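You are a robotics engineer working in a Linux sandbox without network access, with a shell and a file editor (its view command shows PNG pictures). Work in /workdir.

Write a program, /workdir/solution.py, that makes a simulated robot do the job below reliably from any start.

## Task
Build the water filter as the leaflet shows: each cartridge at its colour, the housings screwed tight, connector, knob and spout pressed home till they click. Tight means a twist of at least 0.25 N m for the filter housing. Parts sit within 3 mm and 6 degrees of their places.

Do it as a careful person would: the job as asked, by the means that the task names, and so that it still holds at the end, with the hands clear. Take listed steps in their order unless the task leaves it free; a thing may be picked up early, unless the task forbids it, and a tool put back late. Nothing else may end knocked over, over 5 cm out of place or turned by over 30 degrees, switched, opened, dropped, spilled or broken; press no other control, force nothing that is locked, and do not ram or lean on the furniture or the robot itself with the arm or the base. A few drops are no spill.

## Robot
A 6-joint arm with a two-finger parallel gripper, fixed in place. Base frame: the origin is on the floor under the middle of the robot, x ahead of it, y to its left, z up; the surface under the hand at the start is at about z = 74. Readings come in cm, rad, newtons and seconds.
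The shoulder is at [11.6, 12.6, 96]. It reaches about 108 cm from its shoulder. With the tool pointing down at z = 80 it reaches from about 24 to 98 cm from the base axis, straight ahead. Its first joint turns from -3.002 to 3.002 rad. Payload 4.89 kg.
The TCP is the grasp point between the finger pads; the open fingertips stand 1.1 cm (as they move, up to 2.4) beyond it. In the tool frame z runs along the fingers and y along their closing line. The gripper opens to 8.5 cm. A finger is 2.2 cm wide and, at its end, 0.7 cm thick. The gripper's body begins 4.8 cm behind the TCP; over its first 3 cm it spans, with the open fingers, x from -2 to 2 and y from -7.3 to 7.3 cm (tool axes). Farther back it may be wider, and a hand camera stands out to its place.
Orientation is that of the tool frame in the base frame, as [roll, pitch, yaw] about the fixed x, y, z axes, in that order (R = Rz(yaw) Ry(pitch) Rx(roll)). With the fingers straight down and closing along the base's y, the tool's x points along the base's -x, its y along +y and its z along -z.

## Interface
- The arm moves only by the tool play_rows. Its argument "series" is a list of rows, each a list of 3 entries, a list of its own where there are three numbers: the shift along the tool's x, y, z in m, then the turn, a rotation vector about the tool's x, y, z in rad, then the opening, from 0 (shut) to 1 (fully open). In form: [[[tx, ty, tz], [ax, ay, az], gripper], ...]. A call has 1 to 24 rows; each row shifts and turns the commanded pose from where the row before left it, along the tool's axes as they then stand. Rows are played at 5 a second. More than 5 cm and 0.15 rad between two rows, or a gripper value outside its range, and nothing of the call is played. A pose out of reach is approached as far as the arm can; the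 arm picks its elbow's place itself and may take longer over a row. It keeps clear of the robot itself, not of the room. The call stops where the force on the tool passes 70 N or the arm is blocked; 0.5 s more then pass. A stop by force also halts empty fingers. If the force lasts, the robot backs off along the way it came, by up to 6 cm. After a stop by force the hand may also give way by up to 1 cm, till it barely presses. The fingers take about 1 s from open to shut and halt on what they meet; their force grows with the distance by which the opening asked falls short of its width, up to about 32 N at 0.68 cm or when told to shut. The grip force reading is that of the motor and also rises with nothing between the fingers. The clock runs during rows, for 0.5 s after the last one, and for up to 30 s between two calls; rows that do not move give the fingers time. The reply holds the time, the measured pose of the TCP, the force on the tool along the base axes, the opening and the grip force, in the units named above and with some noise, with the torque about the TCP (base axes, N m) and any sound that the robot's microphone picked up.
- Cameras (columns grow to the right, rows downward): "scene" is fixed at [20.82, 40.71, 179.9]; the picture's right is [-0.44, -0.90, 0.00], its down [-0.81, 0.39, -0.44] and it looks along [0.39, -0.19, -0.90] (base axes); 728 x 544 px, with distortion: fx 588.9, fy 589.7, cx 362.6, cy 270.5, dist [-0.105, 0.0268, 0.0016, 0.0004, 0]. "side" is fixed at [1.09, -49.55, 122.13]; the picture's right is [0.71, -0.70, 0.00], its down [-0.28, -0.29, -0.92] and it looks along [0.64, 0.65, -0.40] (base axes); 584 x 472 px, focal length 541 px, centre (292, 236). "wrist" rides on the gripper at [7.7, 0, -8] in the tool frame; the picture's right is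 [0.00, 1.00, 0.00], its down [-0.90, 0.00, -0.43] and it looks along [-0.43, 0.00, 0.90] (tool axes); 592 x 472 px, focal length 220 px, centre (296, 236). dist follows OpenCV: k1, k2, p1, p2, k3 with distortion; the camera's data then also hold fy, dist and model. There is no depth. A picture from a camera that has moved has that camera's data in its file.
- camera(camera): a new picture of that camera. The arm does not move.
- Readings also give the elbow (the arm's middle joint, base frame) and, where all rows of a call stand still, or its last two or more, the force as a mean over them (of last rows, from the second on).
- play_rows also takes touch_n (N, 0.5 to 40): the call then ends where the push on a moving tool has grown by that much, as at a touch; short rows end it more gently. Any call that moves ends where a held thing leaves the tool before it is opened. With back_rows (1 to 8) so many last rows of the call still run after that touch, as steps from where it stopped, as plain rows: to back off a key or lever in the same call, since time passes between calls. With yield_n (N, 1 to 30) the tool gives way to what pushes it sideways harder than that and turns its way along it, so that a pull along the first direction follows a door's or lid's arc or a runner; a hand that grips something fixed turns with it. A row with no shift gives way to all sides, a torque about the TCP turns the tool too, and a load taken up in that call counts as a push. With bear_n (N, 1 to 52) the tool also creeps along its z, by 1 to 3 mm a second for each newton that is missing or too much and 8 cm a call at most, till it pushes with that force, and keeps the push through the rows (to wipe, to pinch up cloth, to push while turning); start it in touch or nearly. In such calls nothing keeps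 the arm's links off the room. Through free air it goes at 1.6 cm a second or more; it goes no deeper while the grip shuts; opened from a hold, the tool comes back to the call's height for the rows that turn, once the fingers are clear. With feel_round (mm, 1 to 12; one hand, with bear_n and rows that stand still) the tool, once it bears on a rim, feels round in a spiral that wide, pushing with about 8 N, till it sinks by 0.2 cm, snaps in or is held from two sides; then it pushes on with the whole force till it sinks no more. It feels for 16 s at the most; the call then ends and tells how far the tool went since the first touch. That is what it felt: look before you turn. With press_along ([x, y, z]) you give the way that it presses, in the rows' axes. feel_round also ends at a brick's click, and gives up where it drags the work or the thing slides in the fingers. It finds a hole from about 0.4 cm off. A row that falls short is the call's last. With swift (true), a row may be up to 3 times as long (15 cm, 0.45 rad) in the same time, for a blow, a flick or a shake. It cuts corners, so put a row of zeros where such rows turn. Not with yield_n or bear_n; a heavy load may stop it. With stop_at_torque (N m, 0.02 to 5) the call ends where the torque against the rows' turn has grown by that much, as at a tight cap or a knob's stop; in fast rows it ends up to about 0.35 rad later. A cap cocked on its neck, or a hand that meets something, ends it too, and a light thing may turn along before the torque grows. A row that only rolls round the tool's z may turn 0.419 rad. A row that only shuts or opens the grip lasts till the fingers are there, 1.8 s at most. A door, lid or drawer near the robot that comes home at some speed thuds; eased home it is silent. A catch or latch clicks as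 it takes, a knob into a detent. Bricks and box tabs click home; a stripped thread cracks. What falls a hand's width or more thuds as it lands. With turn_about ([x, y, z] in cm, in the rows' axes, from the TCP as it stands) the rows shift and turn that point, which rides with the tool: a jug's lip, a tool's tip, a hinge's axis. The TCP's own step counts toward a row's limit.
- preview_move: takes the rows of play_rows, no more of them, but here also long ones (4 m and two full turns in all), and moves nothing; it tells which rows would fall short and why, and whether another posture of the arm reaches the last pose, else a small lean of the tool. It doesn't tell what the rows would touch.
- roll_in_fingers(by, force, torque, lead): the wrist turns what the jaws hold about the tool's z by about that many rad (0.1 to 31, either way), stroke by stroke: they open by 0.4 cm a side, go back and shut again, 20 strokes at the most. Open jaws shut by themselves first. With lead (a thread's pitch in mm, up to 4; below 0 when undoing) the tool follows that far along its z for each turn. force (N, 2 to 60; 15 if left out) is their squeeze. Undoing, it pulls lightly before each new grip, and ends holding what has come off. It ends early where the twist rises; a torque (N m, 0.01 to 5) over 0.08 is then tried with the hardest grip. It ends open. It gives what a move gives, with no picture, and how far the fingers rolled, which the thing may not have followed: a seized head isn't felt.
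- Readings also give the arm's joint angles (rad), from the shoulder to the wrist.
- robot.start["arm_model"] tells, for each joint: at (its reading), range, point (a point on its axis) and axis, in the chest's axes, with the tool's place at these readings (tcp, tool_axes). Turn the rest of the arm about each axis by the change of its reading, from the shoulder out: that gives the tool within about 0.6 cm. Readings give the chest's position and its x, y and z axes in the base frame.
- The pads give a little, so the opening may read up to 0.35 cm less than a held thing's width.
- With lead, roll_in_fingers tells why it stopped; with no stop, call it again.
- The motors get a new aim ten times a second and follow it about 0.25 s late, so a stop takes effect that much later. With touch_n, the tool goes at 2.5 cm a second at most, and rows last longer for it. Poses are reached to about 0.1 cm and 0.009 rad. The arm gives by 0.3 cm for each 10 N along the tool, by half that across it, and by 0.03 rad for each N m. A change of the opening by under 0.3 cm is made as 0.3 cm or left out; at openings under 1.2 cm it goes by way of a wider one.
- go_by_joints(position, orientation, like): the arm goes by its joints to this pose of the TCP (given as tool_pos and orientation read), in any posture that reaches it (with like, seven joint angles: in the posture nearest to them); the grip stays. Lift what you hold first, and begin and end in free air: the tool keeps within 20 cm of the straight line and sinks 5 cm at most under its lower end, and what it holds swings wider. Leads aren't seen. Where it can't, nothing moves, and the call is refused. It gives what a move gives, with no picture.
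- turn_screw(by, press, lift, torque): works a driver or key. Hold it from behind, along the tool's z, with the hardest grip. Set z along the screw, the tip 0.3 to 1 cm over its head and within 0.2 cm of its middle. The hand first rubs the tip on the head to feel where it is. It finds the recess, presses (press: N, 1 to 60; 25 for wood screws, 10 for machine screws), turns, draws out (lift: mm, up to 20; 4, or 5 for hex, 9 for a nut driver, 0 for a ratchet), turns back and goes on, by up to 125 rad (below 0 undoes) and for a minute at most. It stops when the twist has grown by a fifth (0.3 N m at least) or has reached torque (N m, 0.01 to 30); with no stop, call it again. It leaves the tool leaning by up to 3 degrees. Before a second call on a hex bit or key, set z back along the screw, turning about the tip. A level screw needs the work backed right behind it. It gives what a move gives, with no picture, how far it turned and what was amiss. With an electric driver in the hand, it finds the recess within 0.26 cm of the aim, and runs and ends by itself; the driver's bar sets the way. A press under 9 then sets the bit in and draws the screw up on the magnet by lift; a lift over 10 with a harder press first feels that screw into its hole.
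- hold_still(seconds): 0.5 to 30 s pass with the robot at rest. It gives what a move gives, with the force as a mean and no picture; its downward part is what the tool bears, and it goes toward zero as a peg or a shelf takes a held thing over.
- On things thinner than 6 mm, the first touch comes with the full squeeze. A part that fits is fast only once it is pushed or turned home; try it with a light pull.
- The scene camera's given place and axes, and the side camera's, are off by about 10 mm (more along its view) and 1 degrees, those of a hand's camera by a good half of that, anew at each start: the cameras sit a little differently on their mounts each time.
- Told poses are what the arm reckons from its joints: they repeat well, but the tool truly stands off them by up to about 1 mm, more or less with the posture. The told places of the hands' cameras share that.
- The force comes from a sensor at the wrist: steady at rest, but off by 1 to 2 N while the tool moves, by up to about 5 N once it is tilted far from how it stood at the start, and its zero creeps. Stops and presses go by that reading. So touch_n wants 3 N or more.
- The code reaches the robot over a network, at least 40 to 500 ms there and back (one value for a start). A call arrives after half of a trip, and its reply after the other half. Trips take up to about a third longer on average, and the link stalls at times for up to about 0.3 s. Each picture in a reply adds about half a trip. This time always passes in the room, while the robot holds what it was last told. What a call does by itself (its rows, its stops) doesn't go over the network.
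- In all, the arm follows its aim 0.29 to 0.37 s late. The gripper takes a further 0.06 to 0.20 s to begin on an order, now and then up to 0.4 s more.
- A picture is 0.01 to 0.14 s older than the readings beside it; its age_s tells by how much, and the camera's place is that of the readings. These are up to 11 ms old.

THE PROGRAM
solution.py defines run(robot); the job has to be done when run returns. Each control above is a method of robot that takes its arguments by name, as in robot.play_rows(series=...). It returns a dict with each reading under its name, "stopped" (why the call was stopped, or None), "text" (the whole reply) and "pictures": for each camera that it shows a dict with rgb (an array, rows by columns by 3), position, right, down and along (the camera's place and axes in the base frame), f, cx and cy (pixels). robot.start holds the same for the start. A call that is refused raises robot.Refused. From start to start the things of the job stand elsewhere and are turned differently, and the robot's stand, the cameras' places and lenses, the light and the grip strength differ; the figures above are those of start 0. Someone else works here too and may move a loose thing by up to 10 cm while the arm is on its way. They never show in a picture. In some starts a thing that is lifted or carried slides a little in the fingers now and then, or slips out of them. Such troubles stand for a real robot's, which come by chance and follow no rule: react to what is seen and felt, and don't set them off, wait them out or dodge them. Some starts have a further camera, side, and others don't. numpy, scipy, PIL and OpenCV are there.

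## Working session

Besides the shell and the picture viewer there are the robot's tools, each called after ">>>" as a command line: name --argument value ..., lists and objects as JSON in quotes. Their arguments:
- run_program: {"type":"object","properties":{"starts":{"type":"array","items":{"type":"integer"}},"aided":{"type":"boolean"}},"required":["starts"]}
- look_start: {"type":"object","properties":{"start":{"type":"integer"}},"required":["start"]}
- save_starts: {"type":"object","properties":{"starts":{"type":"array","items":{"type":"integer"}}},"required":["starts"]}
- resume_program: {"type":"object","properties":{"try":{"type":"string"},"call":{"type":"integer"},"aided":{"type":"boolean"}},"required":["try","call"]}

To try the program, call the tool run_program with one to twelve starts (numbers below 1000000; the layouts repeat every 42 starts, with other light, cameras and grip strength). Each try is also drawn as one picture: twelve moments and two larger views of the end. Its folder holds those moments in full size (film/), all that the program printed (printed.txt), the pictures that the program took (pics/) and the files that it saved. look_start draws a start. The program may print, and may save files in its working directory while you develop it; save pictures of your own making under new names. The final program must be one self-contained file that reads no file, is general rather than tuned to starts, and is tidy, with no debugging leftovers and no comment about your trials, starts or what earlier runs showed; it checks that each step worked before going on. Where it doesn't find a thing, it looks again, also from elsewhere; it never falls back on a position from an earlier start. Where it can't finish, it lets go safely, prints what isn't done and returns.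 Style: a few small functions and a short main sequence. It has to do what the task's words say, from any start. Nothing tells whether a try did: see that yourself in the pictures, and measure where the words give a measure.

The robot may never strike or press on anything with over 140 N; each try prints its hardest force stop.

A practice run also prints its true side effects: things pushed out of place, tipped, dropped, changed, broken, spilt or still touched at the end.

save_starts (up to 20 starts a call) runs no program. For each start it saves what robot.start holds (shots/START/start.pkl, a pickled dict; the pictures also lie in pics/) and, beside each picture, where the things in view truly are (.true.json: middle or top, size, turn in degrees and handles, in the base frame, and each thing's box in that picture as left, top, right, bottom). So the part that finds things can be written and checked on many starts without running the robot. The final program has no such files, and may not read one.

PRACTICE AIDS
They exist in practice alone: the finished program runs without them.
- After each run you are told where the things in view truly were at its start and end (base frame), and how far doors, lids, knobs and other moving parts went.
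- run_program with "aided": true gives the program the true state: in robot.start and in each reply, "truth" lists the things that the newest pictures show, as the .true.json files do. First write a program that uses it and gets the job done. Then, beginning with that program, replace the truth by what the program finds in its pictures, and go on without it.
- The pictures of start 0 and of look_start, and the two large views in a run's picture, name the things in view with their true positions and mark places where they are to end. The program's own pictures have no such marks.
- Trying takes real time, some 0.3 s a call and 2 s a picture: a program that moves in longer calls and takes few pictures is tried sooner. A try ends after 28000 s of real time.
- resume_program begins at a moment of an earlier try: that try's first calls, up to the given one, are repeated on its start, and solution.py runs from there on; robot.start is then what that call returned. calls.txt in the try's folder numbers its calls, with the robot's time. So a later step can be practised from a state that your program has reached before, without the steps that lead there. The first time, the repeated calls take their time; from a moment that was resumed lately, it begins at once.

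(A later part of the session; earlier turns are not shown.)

>>> run_program --starts '[54,55,17,18,19,20,21,22,24,25,70,78]' --aided true

```text
start 54: the program ran to its end; ended at 997 s after 489 calls; force stops 0; side effects: none; picture: runs/018_start54/film.png
truly, at the start (base frame, cm): filter base middle [60.5, 14.5, 76.6], turned -91.0 degrees; housing seal middle [53.0, 53.5, 75.9], turned -90.0 degrees; sediment cartridge middle [67.1, 46.8, 79.2], turned 36.0 degrees; end cap middle [70.8, 66.0, 74.6], turned 60.0 degrees; housing seal middle [53.0, 46.5, 75.9], turned -90.0 degrees; carbon cartridge middle [62.7, 38.7, 79.2], turned -12.0 degrees; end cap middle [61.0, 46.5, 75.6], turned -90.0 degrees; housing seal middle [53.0, 39.5, 75.9], turned -90.0 degrees; mineral cartridge middle [61.3, 59.5, 78.2], turned -45.0 degrees; end cap middle [48.9, 5.0, 74.6], turned 0.0 degrees; spout collar middle [36.0, -8.1, 74.6], turned 118.0 degrees; filter housing middle [69.0, -11.7, 79.9], turned -90.0 degrees; filter housing middle [69.0, -19.5, 79.9], turned -90.0 degrees; filter housing middle [69.0, -27.3, 79.9], turned -90.0 degrees; hose connector middle [52.6, -8.3, 75.9], turned -117.0 degrees; filter spout middle [56.3, -27.5, 82.9], turned -90.0 degrees
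truly, at the end (base frame, cm): filter base middle [60.5, 14.4, 76.6], turned -91.0 degrees; housing seal middle [60.3, 8.7, 77.0], turned -120.0 degrees; sediment cartridge middle [60.8, 25.6, 81.0], turned 20.0 degrees; end cap middle [60.4, 8.6, 85.0], turned 13.0 degrees; housing seal middle [60.6, 17.1, 77.0], turned -117.0 degrees; carbon cartridge middle [60.6, 17.1, 81.0], turned -43.0 degrees; end cap middle [60.6, 17.1, 85.0], turned -107.0 degrees; housing seal middle [60.8, 25.6, 77.0], turned -107.0 degrees; mineral cartridge middle [60.4, 8.6, 81.0], turned -91.0 degrees; end cap middle [60.8, 25.6, 85.0], turned 12.0 degrees; spout collar middle [61.9, 2.4, 77.4], turned 116.0 degrees; filter housing middle [60.8, 25.6, 82.1], turned -52.0 degrees; filter housing middle [60.6, 17.1, 82.1], turned -68.0 degrees; filter housing middle [60.4, 8.6, 82.1], turned -54.0 degrees; hose connector middle [60.9, 31.0, 78.8], turned 19.0 degrees; filter spout middle [59.1, 2.5, 84.8], turned -92.0 degrees
357  the fingers did not get the cap
The filter is built.
end 996 cpu 112

start 55: the program ran to its end; ended at 960 s after 477 calls; force stops 0; side effects: none; picture: runs/018_start55/film.png
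truly, at the start (base frame, cm): filter base middle [58.9, 23.5, 76.6], turned -89.0 degrees; housing seal middle [53.0, 63.5, 75.9], turned -90.0 degrees; sediment cartridge middle [68.3, 60.5, 79.2], turned 84.0 degrees; end cap middle [68.2, 44.2, 75.1], turned 11.0 degrees; housing seal middle [53.0, 56.5, 75.9], turned -90.0 degrees; carbon cartridge middle [65.8, 50.9, 79.2], turned 103.0 degrees; end cap middle [61.0, 56.5, 75.6], turned -90.0 degrees; housing seal middle [53.0, 49.5, 75.9], turned -90.0 degrees; mineral cartridge middle [70.9, 73.8, 75.8], turned -2.0 degrees; end cap middle [32.6, 47.4, 74.6], turned -128.0 degrees; spout collar middle [47.6, 24.9, 74.6], turned 14.0 degrees; filter housing middle [68.5, -3.9, 77.7], turned -84.0 degrees; filter housing middle [77.9, -7.9, 76.7], turned 110.0 degrees; filter housing middle [65.7, -14.2, 77.7], turned 4.0 degrees; hose connector middle [49.1, -2.9, 75.9], turned 115.0 degrees; filter spout middle [56.3, -17.5, 82.9], turned -90.0 degrees
truly, at the end (base frame, cm): filter base middle [58.9, 23.5, 76.6], turned -89.0 degrees; housing seal middle [59.1, 17.8, 77.0], turned -133.0 degrees; sediment cartridge middle [58.7, 34.7, 81.0], turned 77.0 degrees; end cap middle [58.9, 26.2, 85.0], turned -73.0 degrees; housing seal middle [58.8, 26.3, 77.0], turned -119.0 degrees; carbon cartridge middle [58.9, 26.3, 81.0], turned 92.0 degrees; end cap middle [59.1, 17.7, 85.0], turned -119.0 degrees; housing seal middle [58.7, 34.7, 77.0], turned -106.0 degrees; mineral cartridge middle [59.1, 17.7, 81.0], turned -122.0 degrees; end cap middle [58.6, 34.7, 85.0], turned -159.0 degrees; spout collar middle [47.6, 24.9, 74.6], turned 14.0 degrees; filter housing middle [58.9, 26.2, 82.1], turned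 -159.0 degrees; filter housing middle [90.0, -0.4, 76.8], turned 115.0 degrees; filter housing middle [58.7, 34.7, 82.1], turned 173.0 degrees; hose connector middle [49.1, -2.9, 75.9], turned 115.0 degrees; filter spout middle [56.3, -17.5, 82.9], turned -90.0 degrees
710  a move was cut short (stopped in row 5: the held thing left the tool; 
838  the housing lies where it can't be gripped
860  the housing lies where it can't be gripped
873  the housing lies where it can't be gripped
887  the housing lies where it can't be gripped
908  the housing lies where it can't be gripped
930  the housing lies where it can't be gripped
952  the housing lies where it can't be gripped
Stopped because the housing lies where it can't be gripped.
Not done: housing, knob, connector, collar, spout.
end 959 cpu 145

start 17: the program ran to its end; ended at 1098 s after 586 calls; force stops 0; side effects: none; picture: runs/018_start17/film.png
truly, at the start (base frame, cm): filter base middle [57.1, 10.3, 76.6], turned -92.0 degrees; housing seal middle [53.0, 48.5, 75.9], turned -90.0 degrees; sediment cartridge middle [79.3, 38.8, 75.9], turned 83.0 degrees; end cap middle [81.7, 47.2, 74.6], turned 2.0 degrees; housing seal middle [53.0, 41.5, 75.9], turned -90.0 degrees; carbon cartridge middle [71.1, 36.3, 79.2], turned 8.0 degrees; end cap middle [61.0, 41.5, 75.6], turned -90.0 degrees; housing seal middle [53.0, 34.5, 75.9], turned -90.0 degrees; mineral cartridge middle [60.8, 49.5, 79.2], turned -14.0 degrees; end cap middle [67.8, 9.2, 74.6], turned 44.0 degrees; spout collar middle [53.9, -26.6, 75.6], turned -54.0 degrees; filter housing middle [77.8, -22.6, 76.7], turned -89.0 degrees; filter housing middle [69.0, -24.5, 79.9], turned -90.0 degrees; filter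 housing middle [71.6, -32.2, 77.7], turned -71.0 degrees; hose connector middle [56.0, -16.0, 75.9], turned 52.0 degrees; filter spout middle [56.3, -32.5, 82.9], turned -90.0 degrees
truly, at the end (base frame, cm): filter base middle [57.1, 10.3, 76.6], turned -92.0 degrees; housing seal middle [56.9, 4.6, 77.0], turned -138.0 degrees; sediment cartridge middle [57.6, 21.5, 81.0], turned 12.0 degrees; end cap middle [56.9, 4.6, 85.0], turned -45.0 degrees; housing seal middle [57.3, 13.0, 77.0], turned -123.0 degrees; carbon cartridge middle [57.3, 13.0, 81.0], turned -9.0 degrees; end cap middle [57.3, 13.0, 85.0], turned -107.0 degrees; housing seal middle [57.6, 21.5, 77.0], turned -96.0 degrees; mineral cartridge middle [56.9, 4.5, 81.0], turned -61.0 degrees; end cap middle [57.6, 21.6, 85.0], turned 131.0 degrees; spout collar middle [58.2, -1.7, 77.4], turned 48.0 degrees; filter housing middle [56.9, 4.5, 82.1], turned 109.0 degrees; filter housing middle [57.6, 21.5, 82.1], turned -54.0 degrees; filter housing middle [57.2, 13.0, 82.1], turned 118.0 degrees; hose connector middle [57.8, 26.9, 78.8], turned 78.0 degrees; filter spout middle [55.4, -1.6, 84.8], turned -92.0 degrees
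The filter is built.
end 1097 cpu 120

start 18: the program ran to its end; ended at 1707 s after 807 calls; force stops 0; side effects: none; picture: runs/018_start18/film.png
truly, at the start (base frame, cm): filter base middle [70.9, 18.5, 76.6], turned -85.0 degrees; housing seal middle [63.0, 58.5, 75.9], turned -90.0 degrees; sediment cartridge middle [87.8, 51.4, 78.2], turned 89.0 degrees; end cap middle [53.0, 48.7, 74.6], turned 174.0 degrees; housing seal middle [63.0, 51.5, 75.9], turned -90.0 degrees; carbon cartridge middle [89.9, 44.1, 75.8], turned -93.0 degrees; end cap middle [71.0, 51.5, 75.6], turned -90.0 degrees; housing seal middle [63.0, 44.5, 75.9], turned -90.0 degrees; mineral cartridge middle [78.3, 61.8, 79.2], turned -177.0 degrees; end cap middle [59.8, 12.4, 74.6], turned -13.0 degrees; spout collar middle [54.6, 4.7, 74.6], turned 14.0 degrees; filter housing middle [90.4, -10.5, 76.8], turned -7.0 degrees; filter housing middle [91.9, -21.1, 76.8], turned -39.0 degrees; filter housing middle [79.0, -22.3, 79.9], turned -90.0 degrees; hose connector middle [61.6, -9.8, 75.9], turned 32.0 degrees; filter spout middle [66.3, -22.5, 82.9], turned -90.0 degrees
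truly, at the end (base frame, cm): filter base middle [70.9, 18.5, 76.6], turned -85.0 degrees; housing seal middle [71.4, 12.6, 77.0], turned 128.0 degrees; sediment cartridge middle [70.0, 29.6, 81.0], turned 77.0 degrees; end cap middle [70.7, 21.1, 85.0], turned 149.0 degrees; housing seal middle [70.7, 21.1, 77.0], turned -114.0 degrees; carbon cartridge middle [70.7, 21.1, 81.0], turned -89.0 degrees; end cap middle [71.4, 12.7, 85.0], turned -115.0 degrees; housing seal middle [70.0, 29.7, 77.0], turned -115.0 degrees; mineral cartridge middle [71.4, 12.6, 81.0], turned 154.0 degrees; end cap middle [70.0, 29.6, 85.0], turned 37.0 degrees; spout collar middle [73.5, 6.6, 77.4], turned 109.0 degrees; filter housing middle [70.7, 21.1, 82.1], turned -89.0 degrees; filter housing middle [71.4, 12.7, 82.1], turned -85.0 degrees; filter housing middle [70.0, 29.6, 82.1], turned -53.0 degrees; hose connector middle [69.5, 35.0, 78.8], turned 174.0 degrees; filter spout middle [61.8, -2.9, 75.1], turned 140.0 degrees
98  a move was cut short (stopped in row 4: the held thing left the tool; 
221  a move was cut short (stopped in row 5: the held thing left the tool; 
649  a move was cut short (stopped in row 10: the held thing left the tool;
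1326  a move was cut short (stopped in row 9: the held thing left the tool; 
1406  the spout was not found
1450  the spout was not found
1495  the spout was not found
1541  the spout was not found
1592  the spout was not found
1640  the spout was not found
1687  the spout was not found
Stopped because the spout was not found.
Not done: spout.
end 1706 cpu 274

start 19: the program ran to its end; ended at 1087 s after 523 calls; force stops 0; side effects: none; picture: runs/018_start19/film.png
truly, at the start (base frame, cm): filter base middle [62.1, 15.2, 76.6], turned -94.0 degrees; housing seal middle [58.0, 53.5, 75.9], turned -90.0 degrees; sediment cartridge middle [84.1, 48.0, 75.9], turned -90.0 degrees; end cap middle [61.6, 65.7, 74.6], turned 144.0 degrees; housing seal middle [58.0, 46.5, 75.9], turned -90.0 degrees; carbon cartridge middle [76.0, 38.9, 79.2], turned -74.0 degrees; end cap middle [66.0, 46.5, 75.6], turned -90.0 degrees; housing seal middle [58.0, 39.5, 75.9], turned -90.0 degrees; mineral cartridge middle [76.7, 60.7, 78.2], turned 55.0 degrees; end cap middle [48.2, 51.7, 74.6], turned 64.0 degrees; spout collar middle [71.9, -0.6, 74.6], turned -163.0 degrees; filter housing middle [74.0, -11.7, 79.9], turned -90.0 degrees; filter housing middle [71.2, -21.5, 77.7], turned -40.0 degrees; filter housing middle [83.4, -28.2, 76.7], turned -157.0 degrees; hose connector middle [47.4, -16.4, 74.9], turned -154.0 degrees; filter spout middle [61.3, -27.5, 82.9], turned -90.0 degrees
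truly, at the end (base frame, cm): filter base middle [62.0, 15.1, 76.6], turned -94.0 degrees; housing seal middle [61.6, 9.4, 77.0], turned -119.0 degrees; sediment cartridge middle [62.8, 26.3, 81.0], turned 154.0 degrees; end cap middle [61.7, 9.3, 85.0], turned 95.0 degrees; housing seal middle [62.3, 17.9, 77.0], turned -139.0 degrees; carbon cartridge middle [62.3, 17.8, 81.0], turned -78.0 degrees; end cap middle [62.3, 17.8, 85.0], turned -109.0 degrees; housing seal middle [62.8, 26.3, 77.0], turned -109.0 degrees; mineral cartridge middle [61.7, 9.3, 81.0], turned 22.0 degrees; end cap middle [62.8, 26.3, 85.0], turned 45.0 degrees; spout collar middle [62.8, 3.1, 77.4], turned -77.0 degrees; filter housing middle [62.8, 26.3, 82.1], turned -70.0 degrees; filter housing middle [62.2, 17.8, 82.1], turned 151.0 degrees; filter housing middle [61.7, 9.4, 82.1], turned 101.0 degrees; hose connector middle [63.2, 31.7, 78.8], turned 39.0 degrees; filter spout middle [60.1, 3.2, 84.8], turned -93.0 degrees
The filter is built.
end 1086 cpu 112

start 20: the program ran to its end; ended at 1103 s after 585 calls; force stops 0; side effects: none; picture: runs/018_start20/film.png
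truly, at the start (base frame, cm): filter base middle [60.5, 20.2, 76.6], turned -88.0 degrees; housing seal middle [53.0, 58.5, 75.9], turned -90.0 degrees; sediment cartridge middle [77.3, 55.7, 78.2], turned -17.0 degrees; end cap middle [49.1, 27.8, 74.6], turned 136.0 degrees; housing seal middle [53.0, 51.5, 75.9], turned -90.0 degrees; carbon cartridge middle [76.6, 49.5, 78.2], turned -139.0 degrees; end cap middle [61.0, 51.5, 75.6], turned -90.0 degrees; housing seal middle [53.0, 44.5, 75.9], turned -90.0 degrees; mineral cartridge middle [72.1, 69.3, 75.8], turned 173.0 degrees; end cap middle [48.4, 68.6, 74.6], turned -40.0 degrees; spout collar middle [48.7, 17.9, 74.6], turned 158.0 degrees; filter housing middle [78.2, -8.6, 76.7], turned -164.0 degrees; filter housing middle [66.4, -16.6, 77.7], turned -157.0 degrees; filter housing middle [76.3, -21.9, 76.7], turned 78.0 degrees; hose connector middle [53.2, -10.0, 75.9], turned -175.0 degrees; filter spout middle [56.3, -22.5, 82.9], turned -90.0 degrees
truly, at the end (base frame, cm): filter base middle [60.3, 20.1, 76.6], turned -88.0 degrees; housing seal middle [60.6, 14.4, 77.0], turned -133.0 degrees; sediment cartridge middle [59.9, 31.3, 81.0], turned -44.0 degrees; end cap middle [59.9, 31.3, 85.0], turned 108.0 degrees; housing seal middle [60.2, 22.8, 77.0], turned -133.0 degrees; carbon cartridge middle [60.3, 22.8, 81.0], turned -166.0 degrees; end cap middle [60.3, 22.8, 85.0], turned -118.0 degrees; housing seal middle [59.9, 31.3, 77.0], turned -118.0 degrees; mineral cartridge middle [60.6, 14.3, 81.0], turned 93.0 degrees; end cap middle [60.6, 14.3, 85.0], turned -98.0 degrees; spout collar middle [62.5, 8.2, 77.4], turned 176.0 degrees; filter housing middle [60.2, 22.8, 82.1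], turned 10.0 degrees; filter housing middle [59.9, 31.3, 82.1], turned 135.0 degrees; filter housing middle [60.6, 14.3, 82.1], turned 169.0 degrees; hose connector middle [59.6, 36.7, 78.8], turned 173.0 degrees; filter spout middle [59.7, 8.1, 84.8], turned -88.0 degrees
279  a move was cut short (stopped in row 4: the held thing left the tool; 
The filter is built.
end 1102 cpu 123

start 21: the program ran to its end; ended at 1069 s after 578 calls; force stops 0; side effects: none; picture: runs/018_start21/film.png
truly, at the start (base frame, cm): filter base middle [58.9, 29.4, 76.6], turned -88.0 degrees; housing seal middle [51.8, 69.0, 75.9], turned -87.0 degrees; sediment cartridge middle [68.1, 62.9, 79.2], turned -87.0 degrees; end cap middle [77.7, 59.6, 74.6], turned -143.0 degrees; housing seal middle [52.2, 62.1, 75.9], turned -87.0 degrees; carbon cartridge middle [67.1, 55.2, 79.2], turned -10.0 degrees; end cap middle [60.1, 62.5, 75.6], turned -87.0 degrees; housing seal middle [52.5, 55.1, 75.9], turned -87.0 degrees; mineral cartridge middle [76.6, 72.7, 78.2], turned 149.0 degrees; end cap middle [44.9, 37.3, 74.6], turned 111.0 degrees; spout collar middle [31.6, 2.8, 74.6], turned 105.0 degrees; filter housing middle [77.8, 0.0, 76.7], turned 101.0 degrees; filter housing middle [69.0, -4.5, 79.9], turned -90.0 degrees; filter housing middle [77.3, -12.4, 76.7], turned -64.0 degrees; hose connector middle [52.1, 6.2, 75.9], turned -71.0 degrees; filter spout middle [56.3, -12.5, 82.9], turned -90.0 degrees
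truly, at the end (base frame, cm): filter base middle [58.8, 29.4, 76.6], turned -87.0 degrees; housing seal middle [59.1, 23.6, 77.0], turned -131.0 degrees; sediment cartridge middle [58.4, 40.6, 81.0], turned -85.0 degrees; end cap middle [59.1, 23.6, 85.0], turned -126.0 degrees; housing seal middle [58.7, 32.1, 77.0], turned -115.0 degrees; carbon cartridge middle [58.7, 32.1, 81.0], turned -19.0 degrees; end cap middle [58.7, 32.0, 85.0], turned -114.0 degrees; housing seal middle [58.3, 40.5, 77.0], turned -100.0 degrees; mineral cartridge middle [59.1, 23.5, 81.0], turned 61.0 degrees; end cap middle [58.4, 40.6, 85.0], turned 114.0 degrees; spout collar middle [33.8, -6.2, 74.6], turned 106.0 degrees; filter housing middle [58.7, 32.1, 82.1], turned 62.0 degrees; filter housing middle [58.3, 40.5, 82.1], turned -50.0 degrees; filter housing middle [59.1, 23.6, 82.1], turned 163.0 degrees; hose connector middle [58.1, 45.9, 78.8], turned 178.0 degrees; filter spout middle [56.3, -12.5, 82.9], turned -90.0 degrees
897  the fingers did not get the collar
932  the fingers did not get the collar
953  the collar is no longer there
979  the fingers did not get the collar
1003  the fingers did not get the collar
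1022  the fingers did not get the collar
1046  the fingers did not get the collar
1065  the fingers did not get the collar
Stopped because the fingers did not get the collar.
Not done: collar, spout.
end 1068 cpu 148

start 22: the program ran to its end; ended at 1015 s after 540 calls; force stops 0; side effects: none; picture: runs/018_start22/film.png
truly, at the start (base frame, cm): filter base middle [59.8, 10.2, 76.6], turned -99.0 degrees; housing seal middle [53.0, 48.5, 75.9], turned -90.0 degrees; sediment cartridge middle [70.4, 44.6, 79.2], turned 178.0 degrees; end cap middle [42.0, 31.9, 74.6], turned -114.0 degrees; housing seal middle [53.0, 41.5, 75.9], turned -90.0 degrees; carbon cartridge middle [76.0, 35.4, 78.2], turned -28.0 degrees; end cap middle [61.0, 41.5, 75.6], turned -90.0 degrees; housing seal middle [53.0, 34.5, 75.9], turned -90.0 degrees; mineral cartridge middle [66.5, 58.4, 78.2], turned 98.0 degrees; end cap middle [46.9, 57.9, 74.6], turned 35.0 degrees; spout collar middle [77.9, -15.5, 74.6], turned 168.0 degrees; filter housing middle [69.0, -16.7, 79.9], turned -90.0 degrees; filter housing middle [78.5, -22.4, 76.7], turned 27.0 degrees; filter housing middle [78.6, -34.4, 76.7], turned 142.0 degrees; hose connector middle [46.4, -17.5, 74.9], turned 160.0 degrees; filter spout middle [56.3, -32.5, 82.9], turned -90.0 degrees
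truly, at the end (base frame, cm): filter base middle [59.8, 10.3, 76.6], turned -99.0 degrees; housing seal middle [58.8, 4.6, 77.0], turned -125.0 degrees; sediment cartridge middle [61.6, 21.3, 81.0], turned 154.0 degrees; end cap middle [61.6, 21.3, 85.0], turned -124.0 degrees; housing seal middle [60.3, 13.0, 77.0], turned -145.0 degrees; carbon cartridge middle [60.2, 12.9, 81.0], turned -98.0 degrees; end cap middle [60.2, 13.0, 85.0], turned -114.0 degrees; housing seal middle [61.6, 21.2, 77.0], turned -102.0 degrees; mineral cartridge middle [58.9, 4.5, 81.0], turned 58.0 degrees; end cap middle [58.9, 4.6, 85.0], turned -5.0 degrees; spout collar middle [59.4, -1.8, 77.4], turned 156.0 degrees; filter housing middle [58.8, 4.5, 82.1], turned -78.0 degrees; filter housing middle [61.6, 21.3, 82.1], turned 134.0 degrees; filter housing middle [60.2, 12.9, 82.1], turned 134.0 degrees; hose connector middle [62.5, 26.6, 78.8], turned 13.0 degrees; filter spout middle [56.6, -1.4, 84.8], turned -99.0 degrees
386  the housing is no longer there
The filter is built.
end 1015 cpu 112

start 24: the program ran to its end; ended at 1047 s after 520 calls; force stops 0; side effects: none; picture: runs/018_start24/film.png
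truly, at the start (base frame, cm): filter base middle [61.7, -26.4, 76.6], turned -86.0 degrees; housing seal middle [55.4, 14.1, 75.9], turned -79.0 degrees; sediment cartridge middle [71.9, 14.5, 79.2], turned 20.0 degrees; end cap middle [44.7, -14.4, 74.6], turned -111.0 degrees; housing seal middle [56.7, 7.2, 75.9], turned -79.0 degrees; carbon cartridge middle [72.9, -7.4, 78.2], turned -17.0 degrees; end cap middle [64.6, 8.8, 75.6], turned -79.0 degrees; housing seal middle [58.1, 0.4, 75.9], turned -79.0 degrees; mineral cartridge middle [77.0, 18.4, 78.2], turned -168.0 degrees; end cap middle [92.3, 4.9, 74.6], turned 175.0 degrees; spout collar middle [48.5, -35.3, 74.6], turned 33.0 degrees; filter housing middle [74.0, -51.7, 79.9], turned -90.0 degrees; filter housing middle [74.0, -59.5, 79.9], turned -90.0 degrees; filter housing middle [82.9, -63.6, 76.7], turned -67.0 degrees; hose connector middle [55.0, -50.9, 75.9], turned -3.0 degrees; filter spout middle [61.3, -67.5, 82.9], turned -90.0 degrees
truly, at the end (base frame, cm): filter base middle [61.7, -26.4, 76.6], turned -86.0 degrees; housing seal middle [61.5, -23.7, 77.0], turned -120.0 degrees; sediment cartridge middle [60.9, -15.2, 81.0], turned -6.0 degrees; end cap middle [60.9, -15.3, 85.0], turned -92.0 degrees; housing seal middle [60.8, -15.2, 77.0], turned -73.0 degrees; carbon cartridge middle [61.5, -23.7, 81.0], turned -42.0 degrees; end cap middle [61.4, -23.7, 85.0], turned -120.0 degrees; housing seal middle [62.2, -32.2, 77.0], turned -105.0 degrees; mineral cartridge middle [62.1, -32.2, 81.0], turned 152.0 degrees; end cap middle [62.1, -32.2, 85.0], turned 134.0 degrees; spout collar middle [64.2, -38.2, 77.4], turned 172.0 degrees; filter housing middle [60.8, -15.2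, 82.1], turned -78.0 degrees; filter housing middle [61.5, -23.7, 82.1], turned -109.0 degrees; filter housing middle [62.1, -32.2, 82.1], turned 52.0 degrees; hose connector middle [60.4, -9.8, 78.8], turned 70.0 degrees; filter spout middle [61.4, -38.4, 84.8], turned -86.0 degrees
The filter is built.
end 1047 cpu 109

start 25: the program ran to its end; ended at 1199 s after 542 calls; force stops 0; side effects: none; picture: runs/018_start25/film.png
truly, at the start (base frame, cm): filter base middle [60.4, 19.8, 76.6], turned -93.0 degrees; housing seal middle [53.0, 58.5, 75.9], turned -90.0 degrees; sediment cartridge middle [71.5, 53.4, 79.2], turned -96.0 degrees; end cap middle [57.4, 68.7, 74.6], turned 25.0 degrees; housing seal middle [53.0, 51.5, 75.9], turned -90.0 degrees; carbon cartridge middle [72.1, 45.7, 79.2], turned 108.0 degrees; end cap middle [61.0, 51.5, 75.6], turned -90.0 degrees; housing seal middle [53.0, 44.5, 75.9], turned -90.0 degrees; mineral cartridge middle [79.9, 67.7, 75.9], turned -87.0 degrees; end cap middle [48.8, 68.4, 74.6], turned 11.0 degrees; spout collar middle [45.2, 10.1, 74.6], turned 87.0 degrees; filter housing middle [69.0, -6.7, 79.9], turned -90.0 degrees; filter housing middle [69.6, -13.7, 77.7], turned 159.0 degrees; filter housing middle [81.0, -23.6, 76.8], turned -56.0 degrees; hose connector middle [47.8, -5.1, 75.1], turned -116.0 degrees; filter spout middle [56.3, -22.5, 82.9], turned -90.0 degrees
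truly, at the end (base frame, cm): filter base middle [60.4, 19.8, 76.6], turned -93.0 degrees; housing seal middle [60.2, 14.1, 77.0], turned -138.0 degrees; sediment cartridge middle [60.9, 31.1, 81.0], turned -111.0 degrees; end cap middle [60.2, 14.1, 85.0], turned -8.0 degrees; housing seal middle [60.5, 22.5, 77.0], turned -105.0 degrees; carbon cartridge middle [60.5, 22.5, 81.0], turned 91.0 degrees; end cap middle [60.9, 31.0, 85.0], turned -107.0 degrees; housing seal middle [61.0, 31.0, 77.0], turned -105.0 degrees; mineral cartridge middle [60.2, 14.1, 81.0], turned -53.0 degrees; end cap middle [60.5, 22.5, 85.0], turned -22.0 degrees; spout collar middle [61.4, 7.8, 77.4], turned 161.0 degrees; filter housing middle [60.9, 31.0, 82.1], turned -69.0 degrees; filter housing middle [60.5, 22.5, 82.1], turned 2.0 degrees; filter housing middle [60.1, 14.0, 82.1], turned -127.0 degrees; hose connector middle [61.2, 36.4, 78.8], turned 108.0 degrees; filter spout middle [58.7, 7.9, 84.8], turned -92.0 degrees
The filter is built.
end 1199 cpu 110

start 70: the program ran to its end; ended at 1036 s after 554 calls; force stops 0; side effects: none; picture: runs/018_start70/film.png
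truly, at the start (base frame, cm): filter base middle [40.8, 55.2, 76.6], turned -40.0 degrees; housing seal middle [8.4, 77.4, 75.9], turned -39.0 degrees; sediment cartridge middle [34.5, 89.0, 78.2], turned 144.0 degrees; end cap middle [9.3, 86.4, 75.2], turned 144.0 degrees; housing seal middle [13.8, 73.0, 75.9], turned -39.0 degrees; carbon cartridge middle [29.3, 80.9, 79.2], turned -39.0 degrees; end cap middle [18.8, 79.1, 75.6], turned -39.0 degrees; housing seal middle [19.2, 68.5, 75.9], turned -39.0 degrees; mineral cartridge middle [29.3, 94.7, 78.2], turned -158.0 degrees; end cap middle [22.3, 56.6, 74.6], turned -51.0 degrees; spout collar middle [46.5, 31.2, 74.6], turned -21.0 degrees; filter housing middle [73.0, 48.2, 76.7], turned 133.0 degrees; filter housing middle [73.2, 38.5, 79.9], turned -45.0 degrees; filter housing middle [78.7, 33.0, 79.9], turned -45.0 degrees; hose connector middle [53.9, 35.2, 75.9], turned -108.0 degrees; filter spout middle [69.9, 23.9, 82.9], turned -45.0 degrees
truly, at the end (base frame, cm): filter base middle [40.8, 55.1, 76.6], turned -40.0 degrees; housing seal middle [45.2, 51.4, 77.0], turned -80.0 degrees; sediment cartridge middle [32.4, 62.4, 81.0], turned 134.0 degrees; end cap middle [45.2, 51.4, 85.0], turned 93.0 degrees; housing seal middle [38.8, 56.8, 77.0], turned -64.0 degrees; carbon cartridge middle [38.8, 56.8, 81.0], turned -50.0 degrees; end cap middle [38.8, 56.8, 85.0], turned 40.0 degrees; housing seal middle [32.4, 62.4, 77.0], turned -51.0 degrees; mineral cartridge middle [45.3, 51.4, 81.0], turned 158.0 degrees; end cap middle [32.3, 62.4, 85.0], turned -46.0 degrees; spout collar middle [51.0, 48.6, 77.4], turned 89.0 degrees; filter housing middle [45.3, 51.4, 82.1], turned 161.0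 degrees; filter housing middle [32.3, 62.4, 82.1], turned -2.0 degrees; filter housing middle [38.8, 56.9, 82.1], turned -2.0 degrees; hose connector middle [28.2, 65.9, 78.8], turned 34.0 degrees; filter spout middle [49.2, 46.5, 84.8], turned -41.0 degrees
924  the collar is no longer there
The filter is built.
end 1035 cpu 120

start 78: the program ran to its end; ended at 1178 s after 622 calls; force stops 0; side effects: none; picture: runs/018_start78/film.png
truly, at the start (base frame, cm): filter base middle [42.7, 47.6, 76.6], turned -49.0 degrees; housing seal middle [11.3, 74.5, 75.9], turned -47.0 degrees; sediment cartridge middle [27.7, 80.4, 79.2], turned -47.0 degrees; end cap middle [26.1, 87.8, 75.6], turned -90.0 degrees; housing seal middle [16.1, 69.4, 75.9], turned -47.0 degrees; carbon cartridge middle [32.8, 77.2, 79.2], turned -13.0 degrees; end cap middle [21.9, 74.9, 75.6], turned -47.0 degrees; housing seal middle [20.9, 64.3, 75.9], turned -47.0 degrees; mineral cartridge middle [9.9, 85.0, 78.2], turned 177.0 degrees; end cap middle [21.2, 50.6, 74.6], turned -154.0 degrees; spout collar middle [41.7, 32.0, 74.6], turned -136.0 degrees; filter housing middle [67.7, 37.0, 79.9], turned -45.0 degrees; filter housing middle [80.8, 37.4, 76.7], turned -127.0 degrees; filter housing middle [75.8, 28.9, 77.7], turned -28.0 degrees; hose connector middle [59.6, 24.0, 75.9], turned -86.0 degrees; filter spout middle [69.9, 16.8, 82.9], turned -45.0 degrees
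truly, at the end (base frame, cm): filter base middle [42.7, 47.7, 76.6], turned -49.0 degrees; housing seal middle [46.6, 43.3, 77.0], turned -111.0 degrees; sediment cartridge middle [35.4, 56.1, 81.0], turned -94.0 degrees; end cap middle [46.5, 43.3, 85.0], turned -60.0 degrees; housing seal middle [41.0, 49.7, 77.0], turned -79.0 degrees; carbon cartridge middle [40.9, 49.7, 81.0], turned -32.0 degrees; end cap middle [40.9, 49.7, 85.0], turned -65.0 degrees; housing seal middle [35.4, 56.1, 77.0], turned -49.0 degrees; mineral cartridge middle [46.5, 43.3, 81.0], turned 143.0 degrees; end cap middle [35.3, 56.0, 85.0], turned -158.0 degrees; spout collar middle [41.7, 32.0, 74.6], turned -136.0 degrees; filter housing middle [35.3, 56.1, 82.1], turned -10.0 degrees; filter housing middle [46.5, 43.3, 82.1], turned 95.0 degrees; filter housing middle [40.9, 49.7, 82.1], turned 106.0 degrees; hose connector middle [59.1, 23.0, 75.9], turned -117.0 degrees; filter spout middle [69.9, 16.8, 82.9], turned -45.0 degrees
481  a move was cut short (stopped in row 24: the held thing left the tool;
677  a move was cut short (stopped in row 6: the held thing left the tool; 
742  a move was cut short (stopped in row 9: the held thing left the tool; 
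985  the fingers did not get the connector
1017  the fingers did not get the connector
1044  the fingers did not get the connector
1070  the fingers did not get the connector
1099  the fingers did not get the connector
1125  the fingers did not get the connector
1149  the fingers did not get the connector
1174  the fingers did not get the connector
Stopped because the fingers did not get the connector.
Not done: connector, collar, spout.
end 1178 cpu 199
```

```bash
cd /workdir; ls; ls runs | tail -20; wc -l dev/src/*.py
```

```text
dev
last.sh
lg.sh
pics
runs
sheet.py
shots
solution.py
start0
tab.py
tab2.py
util.py
vs.py
016_start8
016_start9
017_start13
017_start14
017_start15
017_start16
017_start28
017_start36
018_start17
018_start18
018_start19
018_start20
018_start21
018_start22
018_start24
018_start25
018_start54
018_start55
018_start70
018_start78
   89 dev/src/10_geometry.py
  145 dev/src/20_arm.py
  150 dev/src/30_vision.py
  240 dev/src/35_shapes.py
   59 dev/src/40_find.py
  299 dev/src/45_world.py
  183 dev/src/50_plan.py
  252 dev/src/60_look.py
  369 dev/src/70_work.py
 1786 total
```

```bash
cd /workdir; cat dev/src/10_geometry.py dev/src/20_arm.py
```

```text
"""Builds the water filter: seals, cartridges, caps, housings, knob, connector, collar, spout.

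Lengths are in cm, angles in rad and forces in N. A pose is a 4 x 4 matrix in the robot's base frame.
"""
from collections import namedtuple
from functools import lru_cache
from itertools import product

import cv2
import numpy as np
from scipy import ndimage
from scipy.spatial.transform import Rotation

X, Y, Z = np.eye(3)
TABLE = 74.0
BOARD = 1.0


class Setback(Exception):
    """A step went wrong in a way that another attempt may mend."""


# ---------------------------------------------------------------- geometry

def unit(v):
    return v / (np.linalg.norm(v, axis=-1, keepdims=True) + 1e-12)


def turn(vector):
    return Rotation.from_rotvec(vector).as_matrix()


def turn_vector(rotation):
    return Rotation.from_matrix(rotation).as_rotvec()


def heading(angle):
    return np.array([np.cos(angle), np.sin(angle), 0.0])


def bearing(v):
    return np.arctan2(v[1], v[0])


def angle_between(a, b):
    return np.arccos(np.clip(unit(a) @ unit(b), -1, 1))


def pose(place=(0, 0, 0), rotation=np.eye(3)):
    matrix = np.eye(4)
    matrix[:3, :3], matrix[:3, 3] = rotation, place
    return matrix


FLIP = pose(rotation=np.diag([1.0, -1.0, -1.0]))


def inverse(frame):
    return pose(-frame[:3, 3] @ frame[:3, :3], frame[:3, :3].T)


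def apply(frame, points):
    return np.asarray(points) @ frame[:3, :3].T + frame[:3, 3]


def shifted(frame, shift):
    return pose(frame[:3, 3] + shift, frame[:3, :3])


def swing(a, b):
    """The smallest rotation that takes direction a to direction b."""
    normal = np.cross(a, b)
    if np.linalg.norm(normal) < 1e-6:
        normal = np.cross(a, [0.6, 0.8, 0.01])
    return turn(unit(normal) * angle_between(a, b))


def along(place, axis):
    return pose(place, swing(Z, axis))


def between(a, b, share):
    rotation = a[:3, :3] @ turn(share * turn_vector(a[:3, :3].T @ b[:3, :3]))
    return pose(a[:3, 3] + share * (b[:3, 3] - a[:3, 3]), rotation)


def hand_down(yaw, lean=0.0):
    """Tool axes with the fingers down, the camera facing the bearing yaw and the fingers leaning that way."""
    return turn(yaw * Z) @ turn(-lean * Y) @ np.diag([-1.0, 1.0, -1.0])


# ---------------------------------------------------------------- the arm

FULL_OPENING = 8.5
SHOULDER = np.array([6.0, 0.0, 96.0])
REACH = 80.8
ROLL_LIMIT = 2.95
HAND_BALLS = np.array([[8.3, 0, -9.7, 2.6], [5.3, 0, -12, 1.6], [-5, 0, -11.3, 2.5]] + [[0, 0, z, 4.1] for z in (-12.5, -15, -18, -21)])


def tip_depth(opening):
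    """How far the fingertips stand beyond the TCP."""
    return np.sqrt(5.75 ** 2 - (opening / 2 - 0.57) ** 2) - 3.3


def wrist_joints(place, pointing):
    """The middles of the three wrist joints, from the forearm out, for a TCP and the way that the fingers point."""
    last = place - 24.2 * pointing
    span = last - SHOULDER
    side = heading(bearing(span) - np.arcsin(13.4 / max(np.hypot(*span[:2]), 14)) + np.pi / 2)
    middle = last - 10 * unit(np.cross(pointing, side))
    return np.array([middle - 13.4 * side, middle, last])


def roll_of(goal):
    """The last joint's angle at a tool pose."""
    _, middle, last = wrist_joints(goal[:3, 3], goal[:3, 2])
    return np.arctan2((last - middle) @ goal[:3, 1], (middle - last) @ goal[:3, 0])


def rolled(place, pointing, roll):
    """The tool pose with the last joint at a given angle."""
    _, middle, last = wrist_joints(place, pointing)
    x = turn(roll * pointing) @ unit(middle - last)
    return pose(place, np.array([x, np.cross(pointing, x), pointing]).T)


def overreach(goal):
    return np.linalg.norm(wrist_joints(goal[:3, 3], goal[:3, 2])[0] - SHOULDER) - REACH


def arm_balls(tool):
    """Balls (x, y, z, radius) that cover the hand's body and camera, the wrist and the forearm, in that order."""
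    first, middle, last = wrist_joints(tool[:3, 3], tool[:3, 2])
    span = np.linalg.norm(first - SHOULDER)
    way, part = (first - SHOULDER) / span, (42.5 ** 2 - 39.2 ** 2 + span ** 2) / (2 * span)
    elbow = SHOULDER + part * way + np.sqrt(max(42.5 ** 2 - part ** 2, 0)) * unit(Z - way[2] * way)
    links = [last, 1.3 * last - 0.3 * middle, middle, 1.2 * middle - 0.2 * first, (middle + first) / 2, *np.linspace(first, elbow, 8)]
    return np.vstack([np.c_[apply(tool, HAND_BALLS[:, :3]), HAND_BALLS[:, 3]], np.c_[links, np.full(len(links), 5.5)]])


def reachable(goal, spare=0.0):
    """Whether the arm gets there, with some room to spare between its own links."""
    if not 16 + 4 * spare - REACH < overreach(goal) < 0 or abs(roll_of(goal)) > ROLL_LIMIT - 0.05 * spare:
        return False
    balls = arm_balls(goal)
    hand, forearm = balls[:len(HAND_BALLS)], balls[-8:]
    apart = np.linalg.norm(hand[:, None, :3] - forearm[:, :3], axis=2) - hand[:, 3:] - forearm[:, 3]
    return apart.min() > 0.3 + 0.5 * spare and (np.hypot(*(balls[:-7] - [*SHOULDER, 0])[:, :2].T) - balls[:-7, 3]).min() > 11 + spare


def drawn_in(goal, spare=0.0):
    """The pose, drawn level toward the robot as far as the arm's reach asks."""
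    while overreach(goal) > -spare and np.hypot(*goal[:2, 3]) > 40:
        goal = shifted(goal, -0.4 * heading(bearing(goal[:3, 3] - SHOULDER)))
    return goal


def line(start, goal, step=4.3, swivel=0.13):
    """Poses along a straight move, on which the last joint turns evenly and so never passes its ends."""
    rolls = roll_of(start), roll_of(goal)
    tilt = turn_vector(swing(start[:3, 2], goal[:3, 2]))
    count = int(np.linalg.norm(goal[:3, 3] - start[:3, 3]) / step) + 1
    while True:
        poses = [start] + [rolled(start[:3, 3] + share * (goal[:3, 3] - start[:3, 3]), turn(share * tilt) @ start[:3, 2],
                                  rolls[0] + share * (rolls[1] - rolls[0])) for share in np.arange(1, count + 1) / count]
        widest = max(np.linalg.norm(turn_vector(a[:3, :3].T @ b[:3, :3])) for a, b in zip(poses, poses[1:]))
        if widest <= swivel:
            return poses[1:]
        count = max(count + 1, int(count * widest / swivel))


class Arm:
    """Plays poses as rows, and keeps the commanded pose and the latest readings."""

    def __init__(self, robot):
        self.robot = robot
        self.asked, self.clicks = FULL_OPENING, 0
        self.read(robot.start)
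        self.aim = self.pose

    def read(self, reply):
        self.reply = reply
        self.pose = pose(reply["tool_pos"], Rotation.from_euler("xyz", reply["orientation"]).as_matrix())
        self.opening, self.twist = reply["opening"], reply["wrist_torque"][2]
        self.clicks += "snap" in reply["text"] or "click" in reply["text"]

    def play(self, poses, **options):
        """Plays one row for each pose. Returns why it stopped, or None."""
        for first in range(0, len(poses), 24):
            rows = []
            for goal in poses[first:first + 24]:
                change = inverse(self.aim) @ goal
                rows.append([(change[:3, 3] / 100).tolist(), turn_vector(change[:3, :3]).tolist(), float(self.asked / FULL_OPENING)])
                self.aim = goal
            self.read(self.robot.play_rows(series=rows, **options))
            stop, pressed = self.reply["stopped"], np.linalg.norm(self.reply["contact_force"]) > 12
            astray = np.linalg.norm(self.pose[:3, 3] - self.aim[:3, 3]) > 0.8 or np.abs(self.pose - self.aim)[:3, :3].max() > 0.03
            if stop or "bear_n" in options:
                self.aim, astray = self.pose, False
            elif not pressed:
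                self.aim = between(self.aim, self.pose, 1.0 if astray else 0.6)
            if stop or astray:
                return stop or "the arm fell short"
        return None

    def move(self, *goals):
        """Goes through free air, with a short rest at each corner."""
        poses = [self.aim]
        for goal in goals:
            if not np.allclose(goal, poses[-1], atol=1e-3):
                poses += line(poses[-1], goal) + [goal]
        stop = self.play(poses[1:] or poses)
        if stop:
            raise Setback(f"a move was cut short ({stop})")

    def settle(self, goal):
        """Goes to a pose, and corrects what is left of the arm's own error."""
        self.move(goal)
        if np.linalg.norm((self.pose - goal)[:2, 3]) > 0.06:
            self.move(goal)

    def feel(self, goal, force, step=0.5):
        """Goes slowly toward a pose. Returns whether something met the hand on the way."""
        return bool(self.play(line(self.aim, goal, step) + [goal], touch_n=force))

    def roll(self, angle, pace, **options):
        """Turns the tool about its own axis."""
        count = int(abs(angle) / pace) + 1
        return self.play([self.aim @ pose(rotation=turn(angle * k / count * Z)) for k in range(1, count + 1)], **options)

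    def grip(self, opening):
        self.asked = min(opening, FULL_OPENING)
        self.play([self.aim])
```

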